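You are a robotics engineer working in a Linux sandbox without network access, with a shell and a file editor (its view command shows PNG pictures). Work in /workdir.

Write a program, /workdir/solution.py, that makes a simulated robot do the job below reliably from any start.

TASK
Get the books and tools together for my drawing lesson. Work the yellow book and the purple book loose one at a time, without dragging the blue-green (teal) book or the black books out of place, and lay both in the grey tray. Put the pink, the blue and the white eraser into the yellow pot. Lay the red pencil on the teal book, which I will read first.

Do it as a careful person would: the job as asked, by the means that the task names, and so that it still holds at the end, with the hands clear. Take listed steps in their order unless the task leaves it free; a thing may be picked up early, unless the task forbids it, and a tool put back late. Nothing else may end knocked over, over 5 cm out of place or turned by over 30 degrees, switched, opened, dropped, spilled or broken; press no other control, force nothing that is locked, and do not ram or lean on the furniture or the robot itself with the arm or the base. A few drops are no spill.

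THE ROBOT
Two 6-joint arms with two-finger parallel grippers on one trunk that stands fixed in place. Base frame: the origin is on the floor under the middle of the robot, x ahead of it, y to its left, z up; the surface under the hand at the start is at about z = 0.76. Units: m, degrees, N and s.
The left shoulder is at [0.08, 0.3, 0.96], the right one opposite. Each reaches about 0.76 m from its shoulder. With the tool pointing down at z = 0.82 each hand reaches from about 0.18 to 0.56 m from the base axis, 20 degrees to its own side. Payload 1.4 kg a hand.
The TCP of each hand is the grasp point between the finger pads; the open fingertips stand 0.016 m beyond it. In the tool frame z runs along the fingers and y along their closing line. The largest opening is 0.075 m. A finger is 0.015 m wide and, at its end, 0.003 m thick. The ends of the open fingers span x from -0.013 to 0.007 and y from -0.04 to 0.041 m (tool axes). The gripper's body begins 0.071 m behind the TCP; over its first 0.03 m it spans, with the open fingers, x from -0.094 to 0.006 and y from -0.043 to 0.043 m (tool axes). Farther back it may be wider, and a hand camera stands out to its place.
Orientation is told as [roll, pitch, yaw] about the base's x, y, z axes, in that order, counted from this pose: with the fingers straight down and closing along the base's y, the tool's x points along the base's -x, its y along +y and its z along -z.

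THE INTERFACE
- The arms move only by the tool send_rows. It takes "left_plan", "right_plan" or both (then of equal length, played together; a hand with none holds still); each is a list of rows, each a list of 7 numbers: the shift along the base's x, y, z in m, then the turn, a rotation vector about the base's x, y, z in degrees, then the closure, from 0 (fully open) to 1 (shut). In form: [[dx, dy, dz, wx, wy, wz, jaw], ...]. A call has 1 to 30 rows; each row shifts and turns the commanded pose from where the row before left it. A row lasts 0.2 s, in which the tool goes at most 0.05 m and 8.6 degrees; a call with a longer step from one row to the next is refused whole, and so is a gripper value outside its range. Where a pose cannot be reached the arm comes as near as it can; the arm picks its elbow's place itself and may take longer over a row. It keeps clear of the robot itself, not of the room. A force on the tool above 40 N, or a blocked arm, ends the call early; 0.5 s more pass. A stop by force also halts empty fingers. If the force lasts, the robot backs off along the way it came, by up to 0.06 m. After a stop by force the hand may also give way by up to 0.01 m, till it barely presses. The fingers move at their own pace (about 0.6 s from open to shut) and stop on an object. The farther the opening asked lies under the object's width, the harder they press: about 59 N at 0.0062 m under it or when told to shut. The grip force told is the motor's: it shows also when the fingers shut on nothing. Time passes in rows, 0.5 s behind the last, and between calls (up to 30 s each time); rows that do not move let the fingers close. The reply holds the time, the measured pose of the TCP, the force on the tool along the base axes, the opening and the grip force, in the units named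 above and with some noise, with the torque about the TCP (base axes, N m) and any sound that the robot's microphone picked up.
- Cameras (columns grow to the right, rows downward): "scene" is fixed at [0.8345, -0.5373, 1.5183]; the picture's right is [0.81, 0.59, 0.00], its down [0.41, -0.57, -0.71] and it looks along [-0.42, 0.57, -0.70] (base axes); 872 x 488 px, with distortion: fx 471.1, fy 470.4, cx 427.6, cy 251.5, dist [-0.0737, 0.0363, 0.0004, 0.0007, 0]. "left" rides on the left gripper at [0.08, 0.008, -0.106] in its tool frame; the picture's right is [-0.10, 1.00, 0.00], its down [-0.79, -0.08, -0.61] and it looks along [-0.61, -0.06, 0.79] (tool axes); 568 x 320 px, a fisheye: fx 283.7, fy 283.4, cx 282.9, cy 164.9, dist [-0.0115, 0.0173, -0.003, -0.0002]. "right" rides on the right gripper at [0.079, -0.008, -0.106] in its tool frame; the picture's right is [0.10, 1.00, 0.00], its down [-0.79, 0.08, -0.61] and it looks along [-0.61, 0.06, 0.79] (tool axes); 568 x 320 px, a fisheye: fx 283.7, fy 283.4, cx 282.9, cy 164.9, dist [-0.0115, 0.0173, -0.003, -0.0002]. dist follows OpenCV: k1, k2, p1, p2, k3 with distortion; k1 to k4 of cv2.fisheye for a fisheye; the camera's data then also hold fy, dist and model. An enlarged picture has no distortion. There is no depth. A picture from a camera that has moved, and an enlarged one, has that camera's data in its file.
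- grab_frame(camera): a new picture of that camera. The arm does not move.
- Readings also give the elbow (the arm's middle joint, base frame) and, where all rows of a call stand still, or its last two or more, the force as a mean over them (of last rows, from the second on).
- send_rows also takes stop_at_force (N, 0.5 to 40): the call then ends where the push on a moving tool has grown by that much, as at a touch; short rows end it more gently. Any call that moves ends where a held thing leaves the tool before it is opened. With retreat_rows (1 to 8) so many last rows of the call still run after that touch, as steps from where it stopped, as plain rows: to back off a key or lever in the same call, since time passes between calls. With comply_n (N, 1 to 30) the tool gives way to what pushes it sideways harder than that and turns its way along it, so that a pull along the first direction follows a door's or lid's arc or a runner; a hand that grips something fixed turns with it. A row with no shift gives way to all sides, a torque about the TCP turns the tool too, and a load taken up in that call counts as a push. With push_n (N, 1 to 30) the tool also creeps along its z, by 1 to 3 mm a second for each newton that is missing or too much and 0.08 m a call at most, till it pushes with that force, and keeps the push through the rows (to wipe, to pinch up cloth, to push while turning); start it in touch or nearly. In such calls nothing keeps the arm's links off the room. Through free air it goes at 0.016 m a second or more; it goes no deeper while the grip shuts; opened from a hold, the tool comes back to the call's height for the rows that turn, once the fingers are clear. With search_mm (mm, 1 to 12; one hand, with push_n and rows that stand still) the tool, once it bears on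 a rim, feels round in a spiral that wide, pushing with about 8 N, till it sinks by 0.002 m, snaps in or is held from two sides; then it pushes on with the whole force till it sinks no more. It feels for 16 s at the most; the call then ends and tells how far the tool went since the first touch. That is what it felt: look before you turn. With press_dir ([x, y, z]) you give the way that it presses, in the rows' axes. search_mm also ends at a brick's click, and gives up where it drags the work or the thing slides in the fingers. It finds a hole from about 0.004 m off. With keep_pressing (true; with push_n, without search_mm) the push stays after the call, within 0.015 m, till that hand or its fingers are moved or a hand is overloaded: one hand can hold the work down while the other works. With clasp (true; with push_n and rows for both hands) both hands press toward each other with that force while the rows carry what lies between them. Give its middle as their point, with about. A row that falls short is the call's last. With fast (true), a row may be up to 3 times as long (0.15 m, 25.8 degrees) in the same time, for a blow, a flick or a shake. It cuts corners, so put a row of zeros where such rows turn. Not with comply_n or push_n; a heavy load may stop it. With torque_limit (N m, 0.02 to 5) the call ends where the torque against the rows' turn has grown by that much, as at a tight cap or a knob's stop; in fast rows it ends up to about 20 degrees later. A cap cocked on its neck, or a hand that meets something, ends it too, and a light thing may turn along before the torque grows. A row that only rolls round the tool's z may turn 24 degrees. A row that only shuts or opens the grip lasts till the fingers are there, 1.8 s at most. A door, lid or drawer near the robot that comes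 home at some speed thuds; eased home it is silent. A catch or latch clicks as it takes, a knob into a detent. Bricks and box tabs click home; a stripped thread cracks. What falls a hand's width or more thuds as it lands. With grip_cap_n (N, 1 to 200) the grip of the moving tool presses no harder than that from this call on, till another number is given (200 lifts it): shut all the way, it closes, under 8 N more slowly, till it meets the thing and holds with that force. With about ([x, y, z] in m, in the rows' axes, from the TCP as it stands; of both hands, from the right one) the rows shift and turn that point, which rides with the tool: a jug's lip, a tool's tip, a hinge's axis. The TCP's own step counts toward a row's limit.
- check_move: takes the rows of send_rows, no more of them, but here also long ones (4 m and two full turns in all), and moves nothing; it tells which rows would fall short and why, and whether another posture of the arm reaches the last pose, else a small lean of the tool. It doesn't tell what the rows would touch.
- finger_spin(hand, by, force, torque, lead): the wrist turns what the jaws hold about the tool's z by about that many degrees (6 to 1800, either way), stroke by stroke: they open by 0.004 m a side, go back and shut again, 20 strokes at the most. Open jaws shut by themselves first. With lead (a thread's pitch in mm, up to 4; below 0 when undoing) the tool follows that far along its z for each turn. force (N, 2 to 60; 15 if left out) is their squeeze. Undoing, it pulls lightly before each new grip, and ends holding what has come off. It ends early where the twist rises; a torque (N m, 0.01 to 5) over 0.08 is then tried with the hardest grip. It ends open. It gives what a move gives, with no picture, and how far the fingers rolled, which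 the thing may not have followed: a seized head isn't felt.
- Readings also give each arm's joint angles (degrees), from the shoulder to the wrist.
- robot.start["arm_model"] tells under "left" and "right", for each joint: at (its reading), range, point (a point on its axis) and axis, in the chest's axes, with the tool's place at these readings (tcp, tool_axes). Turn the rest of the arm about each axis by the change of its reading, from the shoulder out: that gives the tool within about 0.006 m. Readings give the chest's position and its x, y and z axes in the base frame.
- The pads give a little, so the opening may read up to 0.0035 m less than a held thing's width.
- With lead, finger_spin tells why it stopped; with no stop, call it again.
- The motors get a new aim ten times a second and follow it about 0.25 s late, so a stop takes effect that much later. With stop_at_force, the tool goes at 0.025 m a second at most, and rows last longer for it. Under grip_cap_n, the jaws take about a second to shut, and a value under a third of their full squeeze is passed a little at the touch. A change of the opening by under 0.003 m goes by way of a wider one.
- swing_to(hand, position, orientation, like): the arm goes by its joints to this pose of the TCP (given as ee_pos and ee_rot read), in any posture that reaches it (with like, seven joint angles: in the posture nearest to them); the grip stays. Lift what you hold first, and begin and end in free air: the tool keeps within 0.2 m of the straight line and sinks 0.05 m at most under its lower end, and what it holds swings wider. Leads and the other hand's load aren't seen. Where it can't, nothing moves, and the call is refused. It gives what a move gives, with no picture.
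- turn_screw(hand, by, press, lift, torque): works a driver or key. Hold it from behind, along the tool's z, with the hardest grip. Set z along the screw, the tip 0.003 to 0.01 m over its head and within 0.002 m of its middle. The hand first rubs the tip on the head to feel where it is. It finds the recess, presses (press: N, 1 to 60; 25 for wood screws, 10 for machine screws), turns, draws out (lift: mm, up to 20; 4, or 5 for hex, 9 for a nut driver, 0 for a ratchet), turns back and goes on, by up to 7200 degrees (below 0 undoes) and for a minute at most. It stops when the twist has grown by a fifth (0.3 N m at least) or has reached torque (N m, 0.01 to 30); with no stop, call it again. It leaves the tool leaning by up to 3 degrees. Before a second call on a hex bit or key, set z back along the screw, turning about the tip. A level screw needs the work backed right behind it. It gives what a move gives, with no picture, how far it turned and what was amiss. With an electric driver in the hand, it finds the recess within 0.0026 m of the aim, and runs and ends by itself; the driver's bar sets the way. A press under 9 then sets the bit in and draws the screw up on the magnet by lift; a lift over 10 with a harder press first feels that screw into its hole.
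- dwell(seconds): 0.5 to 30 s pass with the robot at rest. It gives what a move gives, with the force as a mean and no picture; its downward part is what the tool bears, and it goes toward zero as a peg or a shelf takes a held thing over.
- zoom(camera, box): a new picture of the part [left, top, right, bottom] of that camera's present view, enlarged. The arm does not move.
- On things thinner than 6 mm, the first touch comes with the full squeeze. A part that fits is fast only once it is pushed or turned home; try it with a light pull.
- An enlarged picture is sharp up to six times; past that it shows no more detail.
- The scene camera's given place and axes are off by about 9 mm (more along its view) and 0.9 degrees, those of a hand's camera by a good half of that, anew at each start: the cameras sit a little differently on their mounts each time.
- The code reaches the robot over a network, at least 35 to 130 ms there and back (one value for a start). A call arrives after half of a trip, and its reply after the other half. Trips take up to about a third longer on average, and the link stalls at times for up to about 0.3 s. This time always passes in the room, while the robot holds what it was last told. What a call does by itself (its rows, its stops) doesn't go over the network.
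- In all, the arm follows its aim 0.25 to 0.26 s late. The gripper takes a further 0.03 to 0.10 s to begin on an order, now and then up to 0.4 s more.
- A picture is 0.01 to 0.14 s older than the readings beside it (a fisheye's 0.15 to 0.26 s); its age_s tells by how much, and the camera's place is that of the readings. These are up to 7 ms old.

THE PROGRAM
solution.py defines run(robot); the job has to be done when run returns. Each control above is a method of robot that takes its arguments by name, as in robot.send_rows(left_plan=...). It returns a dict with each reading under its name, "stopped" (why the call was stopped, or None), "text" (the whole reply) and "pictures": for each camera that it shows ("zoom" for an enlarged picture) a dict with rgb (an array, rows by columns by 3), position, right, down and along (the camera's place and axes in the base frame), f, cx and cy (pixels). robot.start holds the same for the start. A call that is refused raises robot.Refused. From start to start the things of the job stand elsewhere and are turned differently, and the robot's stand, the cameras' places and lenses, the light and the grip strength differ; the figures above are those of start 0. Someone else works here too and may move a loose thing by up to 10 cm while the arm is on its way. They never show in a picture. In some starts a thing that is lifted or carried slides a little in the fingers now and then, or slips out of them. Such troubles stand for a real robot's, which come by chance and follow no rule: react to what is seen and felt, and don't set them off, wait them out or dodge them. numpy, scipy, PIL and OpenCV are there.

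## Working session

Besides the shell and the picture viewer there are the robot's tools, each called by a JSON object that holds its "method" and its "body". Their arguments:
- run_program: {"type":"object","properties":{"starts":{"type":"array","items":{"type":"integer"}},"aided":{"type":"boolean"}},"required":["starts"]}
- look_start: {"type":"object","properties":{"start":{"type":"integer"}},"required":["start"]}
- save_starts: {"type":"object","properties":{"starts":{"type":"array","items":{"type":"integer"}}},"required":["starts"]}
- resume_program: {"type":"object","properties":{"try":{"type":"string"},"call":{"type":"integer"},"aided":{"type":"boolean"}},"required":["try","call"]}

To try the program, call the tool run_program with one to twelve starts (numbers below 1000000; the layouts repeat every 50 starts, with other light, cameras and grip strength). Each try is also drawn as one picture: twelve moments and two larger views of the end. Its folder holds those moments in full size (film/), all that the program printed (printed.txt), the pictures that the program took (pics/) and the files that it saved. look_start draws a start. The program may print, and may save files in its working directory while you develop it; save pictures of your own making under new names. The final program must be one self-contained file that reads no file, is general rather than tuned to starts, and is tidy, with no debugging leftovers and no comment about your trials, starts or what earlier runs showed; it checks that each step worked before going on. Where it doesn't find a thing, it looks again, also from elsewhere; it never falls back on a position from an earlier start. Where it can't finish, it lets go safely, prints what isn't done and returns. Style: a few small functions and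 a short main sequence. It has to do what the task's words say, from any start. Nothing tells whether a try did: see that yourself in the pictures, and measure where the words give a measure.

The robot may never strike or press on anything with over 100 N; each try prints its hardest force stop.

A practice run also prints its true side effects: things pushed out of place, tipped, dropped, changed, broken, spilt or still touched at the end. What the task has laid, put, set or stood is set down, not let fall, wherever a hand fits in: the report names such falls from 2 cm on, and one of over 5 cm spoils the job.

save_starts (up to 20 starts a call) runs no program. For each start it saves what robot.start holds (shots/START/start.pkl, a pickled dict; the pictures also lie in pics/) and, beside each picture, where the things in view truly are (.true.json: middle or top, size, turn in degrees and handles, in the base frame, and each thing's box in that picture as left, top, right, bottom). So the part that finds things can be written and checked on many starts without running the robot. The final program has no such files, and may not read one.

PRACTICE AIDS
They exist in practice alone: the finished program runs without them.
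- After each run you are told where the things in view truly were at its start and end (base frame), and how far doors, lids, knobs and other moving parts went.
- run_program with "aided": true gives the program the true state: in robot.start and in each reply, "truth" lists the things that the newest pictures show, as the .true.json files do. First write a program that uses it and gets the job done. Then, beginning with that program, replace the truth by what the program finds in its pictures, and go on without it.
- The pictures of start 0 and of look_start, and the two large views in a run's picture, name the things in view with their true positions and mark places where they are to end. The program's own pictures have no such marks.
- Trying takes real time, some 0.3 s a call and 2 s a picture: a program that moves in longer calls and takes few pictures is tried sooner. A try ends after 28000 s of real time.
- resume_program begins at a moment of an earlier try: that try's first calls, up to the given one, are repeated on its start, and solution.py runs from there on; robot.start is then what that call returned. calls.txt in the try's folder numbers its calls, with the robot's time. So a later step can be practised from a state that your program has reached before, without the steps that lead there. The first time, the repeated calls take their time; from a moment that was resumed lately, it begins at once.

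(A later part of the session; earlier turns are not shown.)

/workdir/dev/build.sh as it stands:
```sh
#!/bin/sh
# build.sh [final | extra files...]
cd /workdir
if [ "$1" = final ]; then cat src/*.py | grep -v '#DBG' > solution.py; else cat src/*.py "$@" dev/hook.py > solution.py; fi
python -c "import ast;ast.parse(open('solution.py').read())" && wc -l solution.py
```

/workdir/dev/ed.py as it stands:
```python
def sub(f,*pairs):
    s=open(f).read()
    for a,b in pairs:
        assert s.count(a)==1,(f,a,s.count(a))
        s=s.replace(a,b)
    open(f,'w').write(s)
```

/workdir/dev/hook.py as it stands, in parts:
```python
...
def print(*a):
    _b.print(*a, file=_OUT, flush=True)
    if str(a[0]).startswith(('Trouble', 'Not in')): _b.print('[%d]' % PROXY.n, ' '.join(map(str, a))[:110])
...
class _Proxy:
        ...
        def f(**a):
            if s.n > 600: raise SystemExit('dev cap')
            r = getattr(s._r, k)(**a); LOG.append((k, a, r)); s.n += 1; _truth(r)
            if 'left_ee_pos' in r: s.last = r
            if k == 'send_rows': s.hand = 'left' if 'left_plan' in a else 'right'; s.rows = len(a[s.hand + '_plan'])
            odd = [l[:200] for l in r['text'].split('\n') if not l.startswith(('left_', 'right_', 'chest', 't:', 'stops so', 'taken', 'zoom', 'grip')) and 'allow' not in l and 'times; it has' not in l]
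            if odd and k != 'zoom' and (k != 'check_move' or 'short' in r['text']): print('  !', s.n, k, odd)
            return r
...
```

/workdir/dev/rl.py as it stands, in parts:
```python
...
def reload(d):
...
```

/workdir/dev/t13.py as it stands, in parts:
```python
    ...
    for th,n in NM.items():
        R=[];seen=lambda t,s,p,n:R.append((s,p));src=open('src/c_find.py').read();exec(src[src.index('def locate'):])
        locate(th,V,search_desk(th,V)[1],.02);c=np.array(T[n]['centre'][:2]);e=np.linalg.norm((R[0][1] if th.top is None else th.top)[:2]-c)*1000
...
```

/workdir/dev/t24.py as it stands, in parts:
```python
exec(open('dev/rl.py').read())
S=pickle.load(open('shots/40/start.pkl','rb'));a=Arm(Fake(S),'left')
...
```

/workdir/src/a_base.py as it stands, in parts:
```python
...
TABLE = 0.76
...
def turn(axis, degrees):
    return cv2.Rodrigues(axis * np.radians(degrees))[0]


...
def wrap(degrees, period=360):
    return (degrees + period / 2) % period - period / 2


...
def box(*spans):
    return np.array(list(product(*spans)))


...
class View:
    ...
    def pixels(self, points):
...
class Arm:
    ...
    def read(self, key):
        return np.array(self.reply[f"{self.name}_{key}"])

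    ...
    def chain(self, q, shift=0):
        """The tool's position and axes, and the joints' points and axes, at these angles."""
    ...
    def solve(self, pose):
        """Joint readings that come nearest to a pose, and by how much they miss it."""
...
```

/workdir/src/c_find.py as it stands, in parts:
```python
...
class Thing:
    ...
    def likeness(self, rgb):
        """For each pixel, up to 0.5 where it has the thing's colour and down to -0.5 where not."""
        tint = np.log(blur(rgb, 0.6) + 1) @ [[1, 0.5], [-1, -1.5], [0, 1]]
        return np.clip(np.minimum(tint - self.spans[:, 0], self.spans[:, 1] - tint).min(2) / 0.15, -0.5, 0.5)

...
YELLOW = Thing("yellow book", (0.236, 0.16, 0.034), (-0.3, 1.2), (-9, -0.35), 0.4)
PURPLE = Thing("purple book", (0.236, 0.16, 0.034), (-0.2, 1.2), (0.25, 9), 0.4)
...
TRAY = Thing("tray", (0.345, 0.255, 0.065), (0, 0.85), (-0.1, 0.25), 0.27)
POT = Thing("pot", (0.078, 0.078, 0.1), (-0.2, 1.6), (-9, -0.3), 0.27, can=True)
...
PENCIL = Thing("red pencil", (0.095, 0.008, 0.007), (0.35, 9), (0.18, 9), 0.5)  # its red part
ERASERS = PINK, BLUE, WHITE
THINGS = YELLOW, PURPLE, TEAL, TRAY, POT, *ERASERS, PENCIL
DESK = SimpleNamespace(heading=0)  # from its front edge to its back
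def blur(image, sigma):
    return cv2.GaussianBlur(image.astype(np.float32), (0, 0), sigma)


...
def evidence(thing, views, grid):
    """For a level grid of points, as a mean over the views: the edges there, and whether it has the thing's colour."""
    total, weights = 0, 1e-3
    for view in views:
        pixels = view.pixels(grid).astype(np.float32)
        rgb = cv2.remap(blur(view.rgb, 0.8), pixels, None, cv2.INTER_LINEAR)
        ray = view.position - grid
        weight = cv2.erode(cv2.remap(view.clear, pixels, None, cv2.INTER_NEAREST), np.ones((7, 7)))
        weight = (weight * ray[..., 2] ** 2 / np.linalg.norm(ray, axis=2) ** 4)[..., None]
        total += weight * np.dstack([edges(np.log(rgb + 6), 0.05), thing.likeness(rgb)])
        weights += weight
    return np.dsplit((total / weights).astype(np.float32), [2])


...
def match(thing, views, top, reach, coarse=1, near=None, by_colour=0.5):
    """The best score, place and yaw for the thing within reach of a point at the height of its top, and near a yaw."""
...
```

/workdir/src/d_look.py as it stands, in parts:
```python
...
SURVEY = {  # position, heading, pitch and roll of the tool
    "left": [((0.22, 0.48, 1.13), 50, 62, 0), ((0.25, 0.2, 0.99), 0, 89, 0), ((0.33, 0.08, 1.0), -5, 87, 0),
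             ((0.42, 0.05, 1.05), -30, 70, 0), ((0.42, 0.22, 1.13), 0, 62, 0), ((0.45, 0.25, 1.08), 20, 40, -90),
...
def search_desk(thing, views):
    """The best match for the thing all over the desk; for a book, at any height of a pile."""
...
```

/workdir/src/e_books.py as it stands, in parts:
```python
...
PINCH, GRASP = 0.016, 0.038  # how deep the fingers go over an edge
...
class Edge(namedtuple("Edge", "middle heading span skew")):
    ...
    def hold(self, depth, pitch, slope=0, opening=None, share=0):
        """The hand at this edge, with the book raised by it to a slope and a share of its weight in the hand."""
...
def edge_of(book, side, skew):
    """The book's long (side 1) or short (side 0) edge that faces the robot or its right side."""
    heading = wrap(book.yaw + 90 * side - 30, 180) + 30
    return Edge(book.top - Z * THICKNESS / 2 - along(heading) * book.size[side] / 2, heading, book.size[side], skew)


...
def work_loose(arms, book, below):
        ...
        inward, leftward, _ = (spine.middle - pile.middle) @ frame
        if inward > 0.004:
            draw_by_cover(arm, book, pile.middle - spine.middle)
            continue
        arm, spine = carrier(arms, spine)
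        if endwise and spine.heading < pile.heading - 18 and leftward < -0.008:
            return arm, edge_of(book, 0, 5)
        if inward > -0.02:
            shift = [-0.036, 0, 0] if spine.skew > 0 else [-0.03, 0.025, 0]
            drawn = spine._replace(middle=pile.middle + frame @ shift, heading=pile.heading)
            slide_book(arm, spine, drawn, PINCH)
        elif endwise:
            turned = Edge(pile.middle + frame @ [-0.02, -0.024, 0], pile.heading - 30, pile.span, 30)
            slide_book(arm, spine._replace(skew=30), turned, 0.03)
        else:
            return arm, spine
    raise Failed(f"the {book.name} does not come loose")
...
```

```bash
cd /workdir && cat runs/038_start40/out.txt | head -60; cat > dev/t26.py <<'E'
exec(open('dev/rl.py').read())
A,V,TT,S=reload('runs/037_start40');a=A['left']
cam=box((0,.1),(-.02,.02),(-.1,-.15))
for b,top in (YELLOW,[.243,.555,.93]),(PURPLE,[.257,.569,.896]):
    b.top,b.yaw=np.array(top),135
    for skew in -20,-25,-30:
      for left in .025,.04,.055:
        e=edge_of(b,1,skew);g=e._replace(middle=e.middle+turn(Z,45)@[-.03,left,0]);o=[]
        for p in g.hold(PINCH,8),g.hold(-.012,12),g.hold(-.028,8),g.hold(GRASP,12):
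            q,err=a.solve(p);P,R=a.chain(q)[:2];o.append('%s e%2.0f y%.3f'%(' '.join('%4d'%x for x in q[[0,3,4]]),err*1000,(P+cam@R.T)[:,1].min()))
        print(b.name[:3],skew,left,' | '.join(o))
q=np.array([-106,26,144,20,6,1.]);P,R=a.chain(q)[:2];print(P,(P+cam@R.T).round(3))
E
python dev/t26.py
```

```text
cpu 2
yel -20 0.025 -111   -2    7 e 0 y0.349 | -120   52   12 e 0 y0.342 | -125   77   13 e 0 y0.344 | -105  -21   13 e 0 y0.366
yel -20 0.04 -113   11    7 e 0 y0.360 | -121   57   13 e 0 y0.353 | -126   80   14 e 0 y0.355 | -107  -12   12 e 0 y0.376
yel -20 0.055 -114   24    7 e 0 y0.371 | -121   61   13 e 0 y0.364 | -126   82   14 e 0 y0.366 | -109   -2   12 e 0 y0.387
yel -25 0.025 -110   31    7 e 0 y0.359 | -118   65   14 e 0 y0.352 | -124   84   16 e 0 y0.355 | -104    0   11 e 0 y0.375
yel -25 0.04 -112   44    7 e 0 y0.370 | -119   69   14 e 0 y0.363 | -124   86   16 e 1 y0.365 | -106   11   10 e 0 y0.386
yel -25 0.055 -113   54    8 e 0 y0.381 | -120   72   15 e 0 y0.374 | -125   86   17 e 3 y0.375 | -108   21   10 e 0 y0.397
yel -30 0.025 -109   58    8 e 0 y0.371 | -116   74   16 e 0 y0.364 | -122   86   18 e 3 y0.364 | -104   25   10 e 0 y0.387
yel -30 0.04 -110   66    9 e 0 y0.382 | -117   78   17 e 0 y0.375 | -122   86   19 e 5 y0.373 | -105   36   10 e 0 y0.397
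yel -30 0.055 -112   73   10 e 0 y0.393 | -118   81   17 e 0 y0.385 | -123   86   19 e 8 y0.383 | -107   46   10 e 0 y0.408
pur -20 0.025 -106  -53   10 e 0 y0.363 | -114   18   11 e 0 y0.355 | -120   55    9 e 0 y0.357 | -100  -53   17 e 0 y0.379
pur -20 0.04 -108  -39    9 e 0 y0.374 | -115   26   11 e 0 y0.366 | -121   60   10 e 0 y0.368 | -102  -43   15 e 0 y0.390
pur -20 0.055 -109  -25    8 e 0 y0.385 | -117   34   11 e 0 y0.377 | -122   65   10 e 0 y0.379 | -104  -34   14 e 0 y0.401
pur -25 0.025 -105  -20    7 e 0 y0.373 | -113   39   11 e 0 y0.365 | -119   69   12 e 0 y0.368 | -100  -33   13 e 0 y0.389
pur -25 0.04 -107   -2    7 e 0 y0.384 | -114   46   12 e 0 y0.376 | -120   73   12 e 0 y0.379 | -102  -21   12 e 0 y0.400
pur -25 0.055 -109   13    7 e 0 y0.394 | -115   53   12 e 0 y0.387 | -120   77   13 e 0 y0.390 | -104  -10   11 e 0 y0.411
pur -30 0.025 -104   19    6 e 0 y0.384 | -112   56   13 e 0 y0.377 | -117   79   14 e 0 y0.379 | -100   -8   10 e 0 y0.400
pur -30 0.04 -106   35    7 e 0 y0.395 | -113   62   13 e 0 y0.388 | -118   82   15 e 0 y0.390 | -102    5   10 e 0 y0.411
pur -30 0.055 -108   48    7 e 0 y0.406 | -114   67   14 e 0 y0.399 | -119   86   16 e 0 y0.401 | -103   17   10 e 0 y0.422
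[0.17  0.517 0.885] [[0.075 0.496 0.915]
 [0.027 0.483 0.92 ]
 [0.073 0.487 0.876]
 [0.025 0.474 0.881]
 [0.102 0.401 0.934]
 [0.054 0.388 0.939]
 [0.1   0.393 0.895]
 [0.052 0.38  0.9  ]]
```

```bash
cd /workdir && cat > dev/t27.py <<'E'
exec(open('dev/rl.py').read())
import sys
for d in sys.argv[1:]:
    A,V,TT,S=reload(d);ks=sorted(V);vs=[V[k] for k in ks[:9]+ks[10:19]]
    for name,views in ('all',vs),('left',vs[:9]),('first',vs[:1]):
        print(d,name,[(round(float(m[0]),2),m[1].round(3).tolist(),round(m[2])) for z in TABLE+.034*np.arange(3,7) for m in [match(YELLOW,views,np.array([.5,.1,z]),(.35,.55),1.5)]])
    cv2.imwrite('/tmp/sv.png',np.vstack([np.hstack([cv2.resize((255*(v.rgb[...,::-1]/255.)**.6).astype('uint8'),None,fx=.75,fy=.75) for v in vs[i:i+3]]) for i in (0,3,6)]))
E
python dev/t27.py runs/037_start40; head -40 runs/037_start40/out.txt | cut -c1-150
```

```text
runs/037_start40 all [(0.46, [0.278, 0.64, 0.862], 143), (0.51, [0.26, 0.592, 0.896], 140), (0.5, [0.248, 0.556, 0.93], 137), (0.32, [0.23, 0.52, 0.964], 137)]
runs/037_start40 left [(0.4, [0.278, 0.64, 0.862], 143), (0.44, [0.26, 0.598, 0.896], 137), (0.5, [0.248, 0.556, 0.93], 137), (0.32, [0.23, 0.52, 0.964], 137)]
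runs/037_start40 first [(0.39, [0.32, 0.592, 0.862], 137), (0.38, [0.284, 0.574, 0.896], 137), (0.43, [0.248, 0.556, 0.93], 137), (0.31, [0.212, 0.538, 0.964], 137)]
left [-0.6 -0.3 -0.3 -2.3  0.2 -2. ] [10.6  1.8 -6.2] [-10.   -7.3  -0.7]
right [-0.9 -0.5  0.4  3.1 -3.  -5.6] [ 0.2  6.7 -6.8] [17.8  2.3 -3.3]
   [64] seen yellow book 0.51 [0.26  0.592 0.896] 139.8 err [ 14.  32. -34.]
   [64] seen tray 0.43 [0.503 0.364 0.825] 135.5 err [-6. -4.  0.]
   [64] seen pot 0.51 [0.386 0.092 0.86 ] 0 err [5. 1. 0.]
   [64] seen pink eraser 0.77 [0.228 0.376 0.773] 99.3 err [-3.  1.  0.]
   [64] seen blue eraser 0.84 [0.48  0.051 0.771] 114.6 err [-3.  4.  0.]
   [64] seen white eraser 0.82 [0.544 0.033 0.772] 103.7 err [-3.  4.  0.]
   [64] seen red pencil 0.61 [0.06  0.263 0.767] 89.3 err [-228.   42.    0.]
   [71] seen tray 0.35 [0.503 0.367 0.825] 135.5 err [-6. -1.  0.]
   [78] NOT SEEN yellow book 0.38 [0.287 0.572 0.896] 139.8 err [ 41.  12. -34.]
   [81] NOT SEEN yellow book 0.39 [0.289 0.573 0.896] 139.8 err [ 43.  13. -34.]
   [114] seen yellow book 0.67 [0.243 0.555 0.93 ] 134.0 err [-3. -5.  0.]
  ! 116 send_rows ["left hand out of reach, approached as far as the arm can: row 21 (row 21: the arm would meet the robot's body; short by 0.011 m an
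Trouble: the left arm does not reach
   [118] trouble rows 29 w 0.0000 f [0.1, -0.3, 0.3]
   [129] seen tray 0.36 [0.503 0.367 0.825] 135.1 err [-6. -1.  0.]
   [136] seen yellow book 0.67 [0.243 0.555 0.93 ] 134.0 err [-3. -5.  0.]
  ! 138 send_rows ["left hand out of reach, approached as far as the arm can: row 21 (row 21: the arm would meet the robot's body; short by 0.012 m an
Trouble: the left arm does not reach
   [140] trouble rows 29 w 0.0000 f [-0.8, 0.4, 0.5]
   [151] seen tray 0.37 [0.503 0.367 0.825] 136.0 err [-6. -1.  0.]
   [158] seen yellow book 0.69 [0.243 0.555 0.93 ] 134.0 err [-3. -5.  0.]
  ! 160 send_rows ["left hand out of reach, approached as far as the arm can: row 21 (row 21: the arm would meet the robot's body; short by 0.012 m an
Trouble: the left arm does not reach
   [162] trouble rows 29 w 0.0000 f [0.2, 0.4, 0.2]
   [173] seen tray 0.39 [0.504 0.369 0.825] 135.5 err [-5.  1.  0.]
   [180] seen yellow book 0.67 [0.243 0.555 0.93 ] 134.7 err [-3. -5.  0.]
  ! 182 send_rows ["left hand out of reach, approached as far as the arm can: row 20 (row 20: the arm would meet the robot's body; short by 0.005 m an
Trouble: the left arm does not reach
   [184] trouble rows 29 w 0.0000 f [0.1, 0.1, -0.1]
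   [195] seen tray 0.36 [0.503 0.367 0.825] 135.5 err [-6. -1.  0.]
   [202] seen yellow book 0.68 [0.243 0.555 0.93 ] 134.0 err [-3. -5.  0.]
  ! 204 send_rows ["left hand out of reach, approached as far as the arm can: row 21 (row 21: the arm would meet the robot's body; short by 0.011 m an
Trouble: the left arm does not reach
   [206] trouble rows 29 w 0.0000 f [-0.8, 0.0, -0.5]
   [217] seen tray 0.38 [0.503 0.367 0.825] 135.5 err [-6. -1.  0.]
   [224] seen yellow book 0.67 [0.243 0.555 0.93 ] 134.0 err [-3. -5.  0.]
  ! 226 send_rows ["left hand out of reach, approached as far as the arm can: row 21 (row 21: the arm would meet the robot's body; short by 0.012 m an
Trouble: the left arm does not reach
```

View /tmp/sv.png

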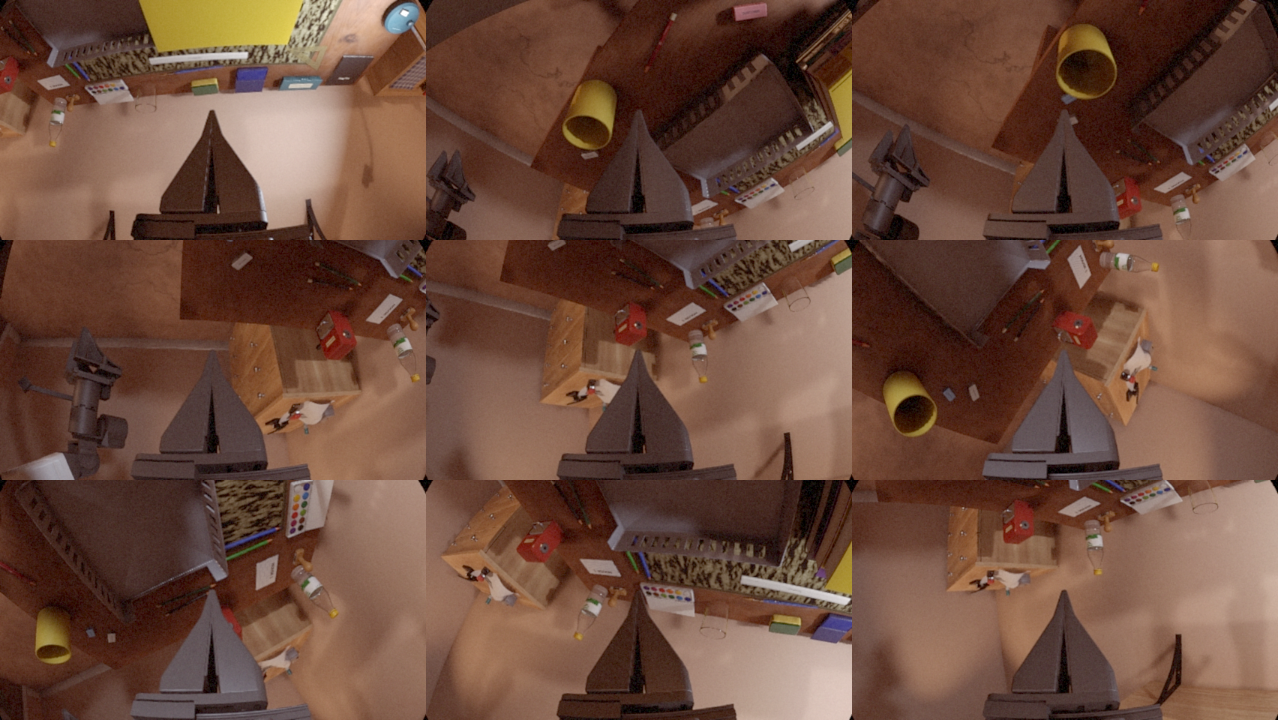

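```bash
cd /workdir && python - <<'E'
exec(open('dev/ed.py').read())
sub('src/d_look.py',('((0.22, 0.48, 1.13), 50, 62, 0)','((0.15, 0.41, 1.1), 50, 62, 0)'))
sub('src/e_books.py',('[-0.03, 0.025, 0]','[-0.03, 0.05, 0]'))
sub('src/c_find.py',('''    return np.dsplit((total / weights).astype(np.float32), [2])''','''    total[(grid[..., 0] < 0.15) & (np.abs(grid[..., 1]) < 0.4)] = 0  # there the robot sees only itself
    return np.dsplit((total / weights).astype(np.float32), [2])'''))
E
cat dev/ed.py; cat > dev/t28.py <<'E'
exec(open('dev/rl.py').read())
A,V,TT,S=reload('runs/037_start40');ks=sorted(V);vs=[V[k] for k in ks[:9]+ks[10:19]]
DESK.heading=45
for t in TRAY,POT,*ERASERS,PENCIL:
    s,t.top,t.yaw=search_desk(t,vs);print(t.name,s,t.top,t.yaw)
print(match(PENCIL,vs,np.array([.288,.221,.767]),.03),TT[ks[-1]]['red pencil'])
print([x for x in S if x[1]=='red pencil'])
v=vs[1];u=v.pixels(np.array([.288,.221,.767])).astype(int);c=v.rgb[max(0,u[1]-60):u[1]+60,u[0]-60:u[0]+60]
l=PENCIL.likeness(c);cv2.imwrite('/tmp/p.png',cv2.resize(np.hstack([(255*(c[...,::-1]/255.)**.5).astype('uint8'),np.dstack([(255*(l+.5)).astype('uint8')]*3)]),None,fx=4,fy=4))
tint=np.log(blur(c,.6)+1)@[[1,.5],[-1,-1.5],[0,1]];print(np.median(tint,(0,1)),tint.std((0,1)),np.median(c,(0,1)));k=np.argsort(-blur(tint[...,0],1).ravel())[:60];print(tint.reshape(-1,2)[k].mean(0))
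E
python dev/t28.py
```

```text
def sub(f,*pairs):
    s=open(f).read()
    for a,b in pairs:
        assert s.count(a)==1,(f,a,s.count(a))
        s=s.replace(a,b)
    open(f,'w').write(s)
tray 0.45047578 [0.504 0.367 0.825] 135.51697415268166
pot 0.50935185 [0.385 0.093 0.86 ] 0
pink eraser 0.77391636 [0.228 0.375 0.773] 99.31268448934269
blue eraser 0.8629728 [0.479 0.049 0.771] 114.59155902616465
white eraser 0.8038153 [0.543 0.031 0.772] 103.67807721414897
red pencil 0.555054 [0.115 0.454 0.767] 91.67324722093171
(np.float32(0.5222944), array([0.288, 0.218, 0.767]), np.float64(151.98459407680784)) {'name': 'two B pencil', 'centre': [0.288, 0.221, 0.764], 'size': [0.122, 0.008, 0.007], 'yaw': -30.0, 'tilt': 0, 'foot_top_z': [0.76, 0.767]}
[(64, 'red pencil', np.float32(0.6101917), array([0.06 , 0.263, 0.767]), np.float64(89.26079334669666))]
[ 1.234 -0.019] [0.299 0.294] [28.  7.  4.]
[2.57  1.244]
```

View /tmp/p.png

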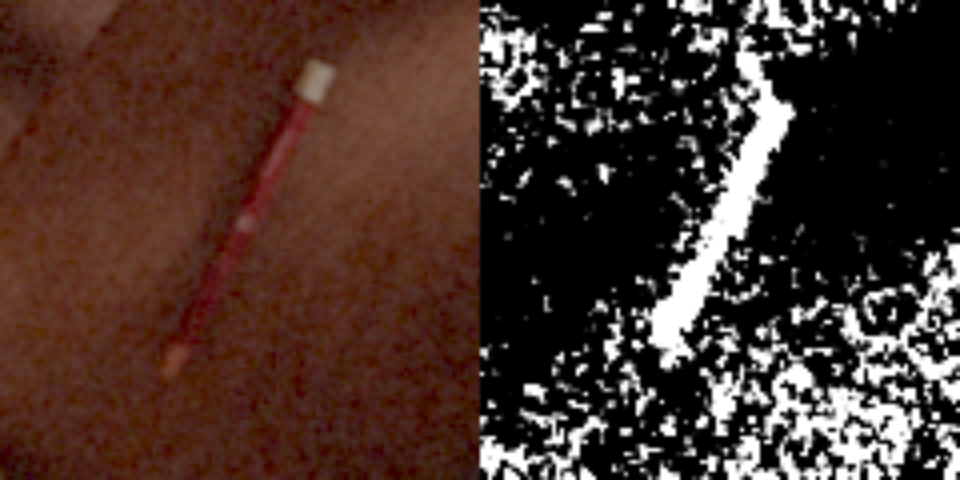

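```bash
cd /workdir && cat > dev/t28.py <<'E'
exec(open('dev/rl.py').read())
A,V,TT,S=reload('runs/037_start40');ks=sorted(V);vs=[V[k] for k in ks[:9]+ks[10:19]]
DESK.heading=45;YELLOW.top,YELLOW.yaw=np.array([.243,.555,.93]),135
for t in TRAY,POT,*ERASERS,PENCIL:
    s,t.top,t.yaw=search_desk(t,vs);print(t.name,s,t.top,t.yaw)
p=np.array([.288,.221,.767])
for i,v in enumerate(vs+[None]):
    w=[v] if v else vs
    print(i,[(round(float(m[0]),2),((m[1]-p)[:2]*1000).round().tolist()) for c in (0,1) for m in [match(PENCIL,w,p,.015,1,152,c)]], v and np.round(np.linalg.norm(v.position-p),2))
g=np.stack(np.meshgrid(np.arange(-140,141),np.arange(-260,261),0,indexing='ij'),-1)[:,:,0]@(.002*turn(Z,45).T)+turn(Z,45)@[.4,-.1,.767]
e,c=evidence(PENCIL,vs,g);cv2.imwrite('/tmp/p.png',cv2.resize(np.vstack([np.linalg.norm(e,axis=2)*255,(c[...,0]+.5)*255]).astype('uint8'),None,fx=1.6,fy=1.6))
E
python dev/t28.py
```

```text
tray 0.45047578 [0.504 0.367 0.825] 135.51697415268166
pot 0.50935185 [0.385 0.093 0.86 ] 0
pink eraser 0.7739166 [0.228 0.375 0.773] 99.31268448934269
blue eraser 0.8629728 [0.479 0.049 0.771] 114.59155902616465
white eraser 0.8038153 [0.543 0.031 0.772] 103.67807721414897
red pencil 0.555054 [0.115 0.454 0.767] 91.67324722093171
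0 [(0.0, [0.0, -23.0]), (0.0, [0.0, -23.0])] 0.48
1 [(0.61, [-6.0, -8.0]), (0.73, [-4.0, -1.0])] 0.36
2 [(0.1, [7.0, -4.0]), (0.06, [-3.0, 8.0])] 0.37
3 [(0.0, [0.0, -23.0]), (0.0, [0.0, -23.0])] 0.38
4 [(0.0, [0.0, -23.0]), (0.0, [0.0, -23.0])] 0.42
5 [(0.18, [13.0, -1.0]), (0.12, [1.0, -7.0])] 0.41
6 [(0.49, [7.0, 1.0]), (0.37, [14.0, -6.0])] 0.46
7 [(0.0, [0.0, -23.0]), (0.0, [0.0, -23.0])] 0.34
8 [(0.0, [0.0, -23.0]), (0.0, [0.0, -23.0])] 0.34
9 [(0.68, [-10.0, -7.0]), (0.4, [-4.0, 4.0])] 0.64
10 [(0.7, [-10.0, 1.0]), (0.46, [-11.0, 8.0])] 0.65
11 [(0.48, [-18.0, 4.0]), (0.21, [-20.0, 3.0])] 0.69
12 [(0.43, [11.0, -11.0]), (0.49, [-7.0, 7.0])] 0.5
13 [(0.0, [0.0, -23.0]), (0.0, [0.0, -23.0])] 0.48
14 [(0.0, [0.0, -23.0]), (0.0, [0.0, -23.0])] 0.43
15 [(0.0, [0.0, -23.0]), (0.0, [0.0, -23.0])] 0.29
16 [(0.0, [0.0, -23.0]), (0.0, [0.0, -23.0])] 0.35
17 [(0.0, [0.0, -23.0]), (0.0, [0.0, -23.0])] 0.52
18 [(0.57, [-6.0, -8.0]), (0.6, [-4.0, -1.0])] None
```

View /tmp/p.png

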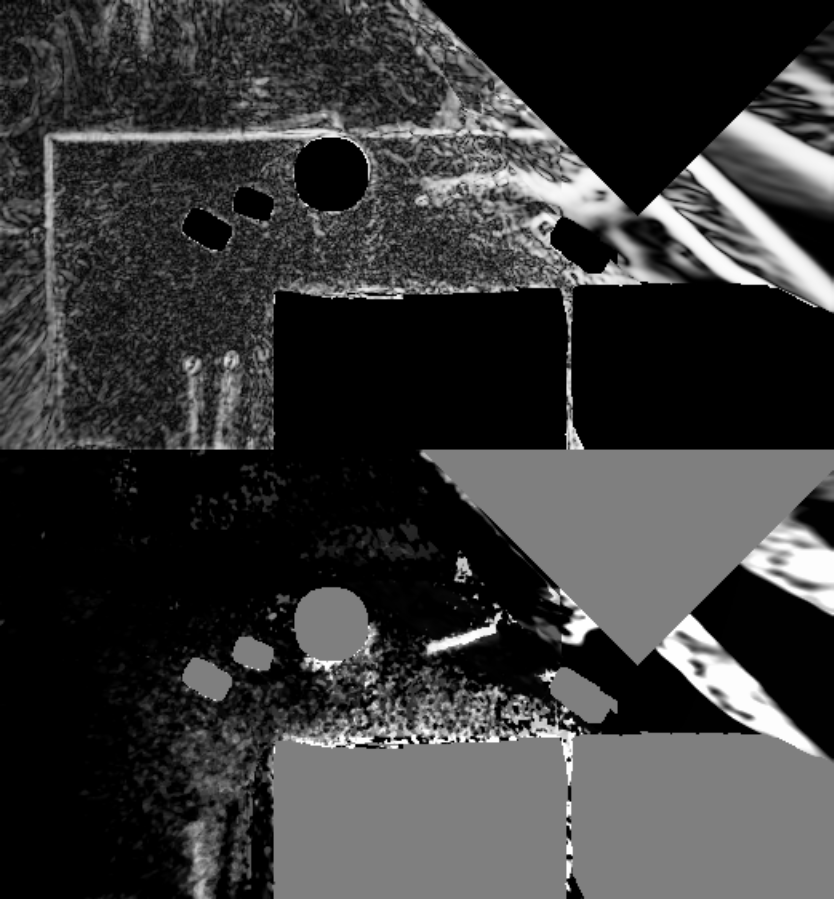

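```bash
cd /workdir && python - <<'E'
exec(open('dev/ed.py').read())
sub('src/c_find.py',('''    total[(grid[..., 0] < 0.15) & (np.abs(grid[..., 1]) < 0.4)] = 0  # there the robot sees only itself
    return np.dsplit((total / weights).astype(np.float32), [2])''','''    mean = total / np.maximum(weights, 1.5)  # what is seen only from afar counts for less
    return np.dsplit(mean.astype(np.float32), [2])'''),('total, weights = 0, 1e-3','total, weights = 0, 0'))
E
ls runs/*/log.pkl | tr '\n' ' '; cat > dev/t29.py <<'E'
# survey search on logged runs: score and error vs truth
exec(open('dev/rl.py').read())
import sys
for d in sys.argv[1:]:
    A,V,TT,S=reload(d);ks=sorted(V);n=[V[k].arm.name for k in ks].index('right');vs=[V[k] for k in ks[:n-1]+ks[n:n+9]];o=[];T=TT[ks[n+9]]
    for t in THINGS:t.top=None
    DESK.heading=0
    for t in YELLOW,TRAY,POT,*ERASERS,PENCIL:
        s,t.top,t.yaw=search_desk(t,vs);DESK.heading=wrap(YELLOW.yaw+90,180);old=[x[2] for x in S if x[1]==t.name][0]
        o.append('%s %.2f(%.2f) %s'%(t.name[:3],s,old,'z%.3f h%.0f'%(t.top[2],DESK.heading) if t is YELLOW else '%.0f'%(1000*np.linalg.norm(t.top[:2]-T[t.name]['centre'][:2])) if t.name in T else '?'))
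    print(d[5:],' | '.join(o),flush=True)
E
time python dev/t29.py runs/037_start40 runs/037_start49
```

```text
runs/005_start2/log.pkl runs/006_start5/log.pkl runs/007_start5/log.pkl runs/011_start11/log.pkl runs/011_start21/log.pkl runs/011_start6/log.pkl runs/012_start0/log.pkl runs/012_start11/log.pkl runs/012_start12/log.pkl runs/012_start2/log.pkl runs/012_start22/log.pkl runs/012_start28/log.pkl runs/012_start3/log.pkl runs/012_start38/log.pkl runs/012_start39/log.pkl runs/012_start4/log.pkl runs/012_start7/log.pkl runs/012_start8/log.pkl runs/013_start5/log.pkl runs/014_start22/log.pkl runs/014_start8/log.pkl runs/015_start0/log.pkl runs/016_start11/log.pkl runs/016_start22/log.pkl runs/016_start8/log.pkl runs/017_start11/log.pkl runs/017_start33/log.pkl runs/018_start11/log.pkl runs/019_start11/log.pkl runs/019_start2/log.pkl runs/019_start28/log.pkl runs/019_start33/log.pkl runs/022_start11/log.pkl runs/022_start21/log.pkl runs/022_start28/log.pkl runs/022_start3/log.pkl runs/022_start34/log.pkl runs/022_start7/log.pkl runs/023_start3/log.pkl runs/023_start62/log.pkl runs/023_start7/log.pkl runs/023_start80/log.pkl runs/023_start82/log.pkl runs/023_start86/log.pkl runs/023_start87/log.pkl runs/023_start88/log.pkl runs/024_start50/log.pkl runs/024_start51/log.pkl runs/024_start54/log.pkl runs/024_start55/log.pkl runs/024_start56/log.pkl runs/024_start58/log.pkl runs/024_start59/log.pkl runs/024_start60/log.pkl runs/024_start63/log.pkl runs/024_start64/log.pkl runs/024_start65/log.pkl runs/024_start66/log.pkl runs/025_start67/log.pkl runs/025_start68/log.pkl runs/025_start69/log.pkl runs/025_start70/log.pkl runs/025_start72/log.pkl runs/025_start73/log.pkl runs/025_start74/log.pkl runs/025_start75/log.pkl runs/025_start76/log.pkl runs/025_start77/log.pkl runs/025_start79/log.pkl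 runs/025_start81/log.pkl runs/028_start189/log.pkl runs/029_start189/log.pkl runs/030_start189/log.pkl runs/032_start189/log.pkl runs/037_start40/log.pkl runs/037_start49/log.pkl runs/038_start40/log.pkl runs/039_start40/log.pkl 037_start40 yel 0.50(0.51) z0.930 h47 | tra 0.44(0.43) 5 | pot 0.51(0.51) 5 | pin 0.68(0.77) 3 | blu 0.86(0.84) 5 | whi 0.80(0.82) 4 | red 0.53(0.61) 2
037_start49 yel 0.72(0.72) z0.930 h0 | tra 0.53(0.53) 5 | pot 0.45(0.45) 5 | pin 0.66(0.66) 3 | blu 0.81(0.81) 2 | whi 0.81(0.81) 1 | red 0.61(0.61) 3
real	0m17.998s
user	0m17.512s
sys	0m0.463s
```

```bash
cd /workdir && (python dev/t29.py runs/024_start* runs/023_start{3,62,7,80} > /tmp/a.txt 2>&1 & python dev/t29.py runs/025_start* runs/023_start{82,86,87,88} runs/028_start189 > /tmp/b.txt 2>&1; wait); cat /tmp/a.txt /tmp/b.txt
```

```text
024_start50 yel 0.65(0.65) z0.930 h0 | tra 0.49(0.49) 7 | pot 0.46(0.46) 5 | pin 0.59(0.59) 0 | blu 0.56(0.56) 2 | whi 0.69(0.70) 3 | red 0.58(0.57) 1
024_start51 yel 0.64(0.66) z0.930 h0 | tra 0.49(0.48) 3 | pot 0.47(0.47) 4 | pin 0.74(0.74) 3 | blu 0.79(0.81) 5 | whi 0.82(0.80) 3 | red 0.55(0.56) 3
024_start54 yel 0.61(0.61) z0.930 h0 | tra 0.51(0.50) 7 | pot 0.51(0.51) 5 | pin 0.76(0.74) 6 | blu 0.80(0.79) 2 | whi 0.81(0.81) 4 | red 0.56(0.57) 2
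024_start55 yel 0.71(0.70) z0.930 h0 | tra 0.51(0.50) 6 | pot 0.47(0.48) 5 | pin 0.65(0.66) 2 | blu 0.74(0.75) 6 | whi 0.79(0.81) 4 | red 0.57(0.56) 7
024_start56 yel 0.69(0.69) z0.930 h0 | tra 0.50(0.49) 6 | pot 0.46(0.46) 4 | pin 0.71(0.71) 2 | blu 0.70(0.71) 5 | whi 0.84(0.85) 4 | red 0.64(0.64) 4
024_start58 yel 0.64(0.63) z0.930 h0 | tra 0.49(0.49) 9 | pot 0.51(0.51) 6 | pin 0.77(0.77) 3 | blu 0.73(0.73) 4 | whi 0.81(0.82) 2 | red 0.63(0.63) 3
024_start59 yel 0.67(0.68) z0.930 h0 | tra 0.42(0.43) 5 | pot 0.42(0.41) 4 | pin 0.72(0.73) 6 | blu 0.70(0.69) 2 | whi 0.84(0.84) 2 | red 0.67(0.66) 4
024_start60 yel 0.70(0.70) z0.930 h0 | tra 0.50(0.48) 5 | pot 0.50(0.49) 6 | pin 0.79(0.79) 2 | blu 0.83(0.83) 2 | whi 0.90(0.89) 1 | red 0.69(0.69) 2
024_start63 yel 0.68(0.67) z0.930 h0 | tra 0.48(0.48) 1 | pot 0.52(0.52) 6 | pin 0.70(0.70) 2 | blu 0.72(0.72) 4 | whi 0.91(0.90) 3 | red 0.60(0.61) 3
024_start64 yel 0.66(0.66) z0.930 h0 | tra 0.44(0.44) 2 | pot 0.43(0.42) 6 | pin 0.75(0.77) 2 | blu 0.85(0.87) 2 | whi 0.85(0.86) 2 | red 0.61(0.61) 1
024_start65 yel 0.70(0.69) z0.930 h0 | tra 0.48(0.48) 5 | pot 0.47(0.47) 5 | pin 0.66(0.65) 5 | blu 0.83(0.83) 3 | whi 0.92(0.93) 4 | red 0.58(0.57) 3
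024_start66 yel 0.70(0.69) z0.930 h0 | tra 0.47(0.47) 5 | pot 0.47(0.47) 3 | pin 0.75(0.74) 3 | blu 0.85(0.86) 4 | whi 0.84(0.85) 4 | red 0.59(0.60) 3
023_start3 yel 0.69(0.70) z0.930 h0 | tra 0.48(0.48) 4 | pot 0.53(0.53) 3 | pin 0.65(0.65) 3 | blu 0.81(0.79) 2 | whi 0.83(0.83) 2 | red 0.65(0.66) 2
023_start62 yel 0.66(0.67) z0.930 h0 | tra 0.42(0.42) 5 | pot 0.38(0.39) 9 | pin 0.68(0.69) 3 | blu 0.55(0.55) 4 | whi 0.69(0.69) 3 | red 0.61(0.60) 8
023_start7 yel 0.70(0.71) z0.930 h0 | tra 0.58(0.60) 7 | pot 0.43(0.44) 5 | pin 0.56(0.55) 5 | blu 0.67(0.67) 3 | whi 0.78(0.78) 3 | red 0.65(0.65) 4
023_start80 yel 0.67(0.67) z0.930 h0 | tra 0.48(0.48) 4 | pot 0.47(0.47) 5 | pin 0.76(0.76) 2 | blu 0.86(0.87) 2 | whi 0.76(0.77) 4 | red 0.64(0.64) 2
025_start67 yel 0.67(0.67) z0.930 h0 | tra 0.50(0.50) 5 | pot 0.49(0.49) 4 | pin 0.66(0.66) 5 | blu 0.84(0.85) 5 | whi 0.68(0.67) 6 | red 0.63(0.63) 10
025_start68 yel 0.71(0.71) z0.930 h0 | tra 0.56(0.55) 10 | pot 0.45(0.44) 2 | pin 0.70(0.72) 4 | blu 0.75(0.74) 6 | whi 0.82(0.82) 5 | red 0.61(0.61) 5
025_start69 yel 0.62(0.65) z0.930 h0 | tra 0.49(0.47) 6 | pot 0.53(0.53) 3 | pin 0.74(0.72) 4 | blu 0.83(0.83) 4 | whi 0.78(0.78) 3 | red 0.65(0.65) 4
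025_start70 yel 0.70(0.71) z0.930 h0 | tra 0.47(0.47) 5 | pot 0.51(0.51) 3 | pin 0.66(0.65) 3 | blu 0.81(0.81) 7 | whi 0.87(0.85) 5 | red 0.59(0.59) 4
025_start72 yel 0.68(0.68) z0.930 h0 | tra 0.47(0.48) 5 | pot 0.45(0.45) 5 | pin 0.71(0.71) 1 | blu 0.83(0.83) 3 | whi 0.83(0.84) 3 | red 0.53(0.53) 2
025_start73 yel 0.63(0.63) z0.930 h0 | tra 0.48(0.47) 3 | pot 0.45(0.46) 2 | pin 0.74(0.73) 4 | blu 0.85(0.86) 2 | whi 0.80(0.78) 2 | red 0.60(0.60) 5
025_start74 yel 0.68(0.67) z0.930 h0 | tra 0.44(0.43) 5 | pot 0.45(0.45) 4 | pin 0.74(0.72) 4 | blu 0.86(0.85) 3 | whi 0.89(0.89) 2 | red 0.55(0.54) 13
025_start75 yel 0.67(0.67) z0.930 h0 | tra 0.51(0.50) 6 | pot 0.49(0.49) 4 | pin 0.68(0.69) 5 | blu 0.76(0.76) 5 | whi 0.83(0.84) 3 | red 0.60(0.60) 6
025_start76 yel 0.68(0.68) z0.930 h0 | tra 0.48(0.49) 6 | pot 0.55(0.55) 2 | pin 0.69(0.69) 2 | blu 0.83(0.83) 2 | whi 0.76(0.75) 2 | red 0.51(0.51) 5
025_start77 yel 0.68(0.69) z0.930 h0 | tra 0.49(0.49) 6 | pot 0.44(0.44) 4 | pin 0.64(0.66) 5 | blu 0.79(0.78) 3 | whi 0.75(0.78) 5 | red 0.62(0.63) 5
025_start79 yel 0.66(0.68) z0.930 h0 | tra 0.48(0.48) 6 | pot 0.40(0.40) 5 | pin 0.73(0.73) 2 | blu 0.69(0.69) 5 | whi 0.85(0.84) 3 | red 0.62(0.62) 1
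025_start81 yel 0.69(0.68) z0.930 h0 | tra 0.51(0.51) 5 | pot 0.45(0.46) 8 | pin 0.64(0.64) 0 | blu 0.70(0.71) 4 | whi 0.76(0.76) 1 | red 0.59(0.60) 2
023_start82 yel 0.72(0.72) z0.930 h0 | tra 0.50(0.49) 3 | pot 0.44(0.44) 7 | pin 0.55(0.56) 3 | blu 0.67(0.69) 5 | whi 0.81(0.81) 3 | red 0.59(0.60) 2
023_start86 yel 0.72(0.71) z0.930 h0 | tra 0.47(0.46) 6 | pot 0.48(0.48) 4 | pin 0.75(0.75) 3 | blu 0.81(0.79) 2 | whi 0.81(0.81) 1 | red 0.59(0.59) 6
023_start87 yel 0.67(0.68) z0.930 h0 | tra 0.48(0.50) 5 | pot 0.49(0.49) 4 | pin 0.74(0.76) 2 | blu 0.80(0.81) 3 | whi 0.84(0.86) 2 | red 0.69(0.68) 3
023_start88 yel 0.68(0.69) z0.930 h0 | tra 0.50(0.49) 5 | pot 0.54(0.55) 3 | pin 0.54(0.46) 7 | blu 0.89(0.89) 2 | whi 0.73(0.72) 4 | red 0.52(0.52) 3
028_start189 yel 0.69(0.68) z0.930 h0 | tra 0.51(0.51) 6 | pot 0.49(0.50) 4 | pin 0.75(0.74) 4 | blu 0.84(0.84) 4 | whi 0.88(0.88) 4 | red 0.61(0.62) 6
```

```bash
cd /workdir && dev/build.sh && awk 'length>120 && !/#DBG/ {print FILENAME": "FNR}' src/*.py; ls runs | sed 's/.*start//' | sort -n | uniq | tr '\n' ' '
```

```text
1062 solution.py
src/e_books.py: 66
0 1 2 3 4 5 6 7 8 11 12 21 22 28 33 34 38 39 40 41 42 43 44 45 46 47 48 49 50 51 54 55 56 58 59 60 62 63 64 65 66 67 68 69 70 72 73 74 75 76 77 79 80 81 82 85 86 87 88 89 102 103 108 111 112 121 128 133 134 138 150 151 157 164 171 172 178 180 182 186 187 189 200 201 204 205 206 209 210 213 215 216 217 218 219 220 223 224 225 226 227 229 231 235 238 239 
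```

{"method": "run_program", "body": {"starts": [90,140,95,52], "aided": true}}

```text
start 90: the program crashed; ended at 1020 s after 601 calls; force stops 0; side effects: none; picture: runs/040_start90/film.png
truly, at the start (base frame, m): book middle [0.246, 0.56, 0.913], turned 50.0 degrees; drawing tray middle [0.509, 0.368, 0.792], turned 45.0 degrees; book middle [0.26, 0.574, 0.879], turned 50.0 degrees; big eraser middle [0.231, 0.375, 0.766], turned 101.0 degrees; pencil pot middle [0.381, 0.091, 0.81], turned 55.0 degrees; eraser middle [0.547, 0.029, 0.766], turned -77.0 degrees; small eraser middle [0.483, 0.047, 0.765], turned 115.0 degrees; two B pencil middle [0.288, 0.221, 0.764], turned -30.0 degrees; book middle [0.269, 0.594, 0.845], turned 50.0 degrees; book middle [0.286, 0.605, 0.811], turned 50.0 degrees; book middle [0.283, 0.608, 0.777], turned 50.0 degrees; instrument drawer middle [0.245, 0.457, 0.659], slid to 0.0 (shut 0.0, open 0.32)
truly, at the end (base frame, m): book middle [0.544, 0.391, 0.781], turned -136.0 degrees; drawing tray middle [0.513, 0.372, 0.792], turned 44.0 degrees; book middle [0.543, 0.394, 0.815], turned -135.0 degrees; pencil pot middle [0.381, 0.091, 0.81], turned 54.0 degrees; eraser middle [0.547, 0.029, 0.766], turned -77.0 degrees; two B pencil middle [0.288, 0.221, 0.764], turned -30.0 degrees; book middle [0.271, 0.597, 0.845], turned 52.0 degrees; book middle [0.286, 0.606, 0.811], turned 54.0 degrees; book middle [0.283, 0.608, 0.777], turned 55.0 degrees; colour pencil middle [0.778, 0.424, 0.764], turned 43.0 degrees; long ruler middle [0.515, 0.741, 0.761], turned 133.0 degrees; colour pencil middle [0.795, 0.392, 0.764], turned 46.0 degrees; hard pencil middle [0.707, 0.212, 0.764],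 turned 37.0 degrees; art brush middle [0.58, 0.764, 0.765], turned -42.0 degrees; soft pencil middle [0.728, 0.184, 0.764], turned 48.0 degrees
truly, parts that move: instrument drawer slides from 0 (shut) to 320 (open) mm: 0 at the start, 0 to 0 on the way, 0 at the end; eraser drawer slides from 0 (shut) to 320 (open) mm: 0 at the start, 0 to 0 on the way, 0 at the end; shavings drawer slides from 0 (shut) to 50 (open) mm: 0 at the start, 0 to 0 on the way, 0 at the end; sharpener crank turns from 0 (shut) to 360 (open) degrees: 0 at the start, 0 to 0 on the way, 0 at the end
[328] Trouble: the pot is not to be seen
[376] Trouble: the pot is not to be seen
[424] Trouble: the pot is not to be seen
[472] Trouble: the pot is not to be seen
[520] Trouble: the pot is not to be seen
[568] Trouble: the pot is not to be seen
dev cap

start 140: the program ran to its end; ended at 611 s after 348 calls; force stops 0; side effects: none; picture: runs/040_start140/film.png
truly, at the start (base frame, m): book middle [0.246, 0.56, 0.913], turned 50.0 degrees; drawing tray middle [0.509, 0.368, 0.792], turned 45.0 degrees; book middle [0.26, 0.574, 0.879], turned 50.0 degrees; big eraser middle [0.231, 0.375, 0.766], turned 101.0 degrees; pencil pot middle [0.381, 0.091, 0.81], turned 55.0 degrees; eraser middle [0.547, 0.029, 0.766], turned -77.0 degrees; small eraser middle [0.483, 0.047, 0.765], turned 115.0 degrees; two B pencil middle [0.288, 0.221, 0.764], turned -30.0 degrees; book middle [0.269, 0.594, 0.845], turned 50.0 degrees; book middle [0.286, 0.605, 0.811], turned 50.0 degrees; book middle [0.283, 0.608, 0.777], turned 50.0 degrees; instrument drawer middle [0.245, 0.457, 0.659], slid to 0.0 (shut 0.0, open 0.32)
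truly, at the end (base frame, m): book middle [0.542, 0.384, 0.781], turned -142.0 degrees; drawing tray middle [0.511, 0.369, 0.792], turned 45.0 degrees; book middle [0.533, 0.379, 0.815], turned -139.0 degrees; big eraser middle [0.378, 0.087, 0.771], turned 152.0 degrees; pencil pot middle [0.382, 0.091, 0.81], turned 55.0 degrees; two B pencil middle [0.248, 0.595, 0.866], turned 133.0 degrees; book middle [0.269, 0.594, 0.845], turned 50.0 degrees; book middle [0.286, 0.605, 0.811], turned 52.0 degrees; book middle [0.283, 0.608, 0.777], turned 52.0 degrees; long ruler middle [0.515, 0.741, 0.761], turned 133.0 degrees
truly, parts that move: instrument drawer slides from 0 (shut) to 320 (open) mm: 0 at the start, 0 to 0 on the way, 0 at the end; eraser drawer slides from 0 (shut) to 320 (open) mm: 0 at the start, 0 to 0 on the way, 0 at the end; shavings drawer slides from 0 (shut) to 50 (open) mm: 0 at the start, 0 to 0 on the way, 0 at the end; sharpener crank turns from 0 (shut) to 360 (open) degrees: 0 at the start, 0 to 0 on the way, 0 at the end
[232] Trouble: the blue eraser is not in the fingers
[348] Not in its place: nothing

start 95: the program ran to its end; ended at 667 s after 357 calls; force stops 0; side effects: none; picture: runs/040_start95/film.png
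truly, at the start (base frame, m): book middle [0.52, 0.272, 0.913], turned 5.0 degrees; drawing tray middle [0.57, -0.05, 0.792], turned 0.0 degrees; book middle [0.54, 0.272, 0.879], turned 5.0 degrees; big eraser middle [0.398, 0.116, 0.766], turned 54.0 degrees; pencil pot middle [0.379, -0.063, 0.81], turned 96.0 degrees; eraser middle [0.356, -0.22, 0.766], turned 138.0 degrees; small eraser middle [0.328, -0.341, 0.765], turned -84.0 degrees; two B pencil middle [0.293, 0.041, 0.764], turned 177.0 degrees; book middle [0.56, 0.28, 0.845], turned 5.0 degrees; soft pencil middle [0.595, -0.335, 0.764], turned 3.0 degrees; hard pencil middle [0.6, -0.3, 0.764], turned -8.0 degrees; eraser drawer middle [0.447, -0.207, 0.659], slid to 0.0 (shut 0.0, open 0.32); book middle [0.58, 0.276, 0.811], turned 5.0 degrees; book middle [0.58, 0.28, 0.777], turned 5.0 degrees; shavings drawer middle [0.666, -0.465, 0.781], slid to 0.0 (shut 0.0, open 0.05); sharpener crank middle [0.67, -0.534, 0.819], turned to 0.0 degrees (shut 0.0, open 360.0)
truly, at the end (base frame, m): book middle [0.6, -0.039, 0.781], turned -34.0 degrees; drawing tray middle [0.57, -0.05, 0.792], turned 0.0 degrees; book middle [0.582, -0.039, 0.815], turned -129.0 degrees; pencil pot middle [0.379, -0.064, 0.81], turned 96.0 degrees; two B pencil middle [0.545, 0.276, 0.866], turned -90.0 degrees; book middle [0.56, 0.28, 0.845], turned 4.0 degrees
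truly, parts that move: eraser drawer slides from 0 (shut) to 320 (open) mm: 0 at the start, 0 to 0 on the way, 0 at the end; shavings drawer slides from 0 (shut) to 50 (open) mm: 0 at the start, 0 to 0 on the way, 0 at the end; sharpener crank turns from 0 (shut) to 360 (open) degrees: 0 at the start, 0 to 0 on the way, 0 at the end; instrument drawer slides from 0 (shut) to 320 (open) mm: 0 at the start, 0 to 0 on the way, 0 at the end
[279] Trouble: the white eraser is not in the fingers
[357] Not in its place: nothing

start 52: the program ran to its end; ended at 704 s after 359 calls; force stops 0; side effects: none; picture: runs/040_start52/film.png
truly, at the start (base frame, m): book middle [0.62, 0.172, 0.913], turned 5.0 degrees; drawing tray middle [0.724, -0.122, 0.792], turned -86.0 degrees; book middle [0.64, 0.172, 0.879], turned 5.0 degrees; big eraser middle [0.454, -0.039, 0.766], turned 112.0 degrees; pencil pot middle [0.419, -0.189, 0.81], turned -161.0 degrees; eraser middle [0.47, -0.274, 0.766], turned -170.0 degrees; small eraser middle [0.403, -0.395, 0.765], turned 84.0 degrees; two B pencil middle [0.37, 0.039, 0.764], turned -55.0 degrees; book middle [0.66, 0.18, 0.845], turned 5.0 degrees; book middle [0.68, 0.176, 0.811], turned 5.0 degrees; book middle [0.68, 0.18, 0.777], turned 5.0 degrees; hard pencil middle [0.7, -0.4, 0.764], turned -8.0 degrees; soft pencil middle [0.695, -0.435, 0.764], turned 3.0 degrees
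truly, at the end (base frame, m): book middle [0.739, -0.121, 0.781], turned 8.0 degrees; drawing tray middle [0.724, -0.122, 0.792], turned -85.0 degrees; book middle [0.72, -0.123, 0.815], turned 7.0 degrees; pencil pot middle [0.42, -0.189, 0.81], turned -161.0 degrees; two B pencil middle [0.652, 0.183, 0.866], turned 91.0 degrees; book middle [0.66, 0.18, 0.845], turned 4.0 degrees
truly, parts that move: eraser drawer slides from 0 (shut) to 320 (open) mm: 0 at the start, 0 to 0 on the way, 0 at the end; instrument drawer slides from 0 (shut) to 320 (open) mm: 0 at the start, 0 to 0 on the way, 0 at the end; lamp head turns from -25 (shut) to 20 (open) degrees: 0 at the start, 0 to 0 on the way, 0 at the end; lamp switch turns from -10 (shut) to 10 (open) degrees: 10 at the start, 10 to 10 on the way, 10 at the end; sharpener crank turns from 0 (shut) to 360 (open) degrees: 0 at the start, 0 to 0 on the way, 0 at the end; shavings drawer slides from 0 (shut) to 50 (open) mm: 0 at the start, 0 to 0 on the way, 0 at the end
[359] Not in its place: nothing
```

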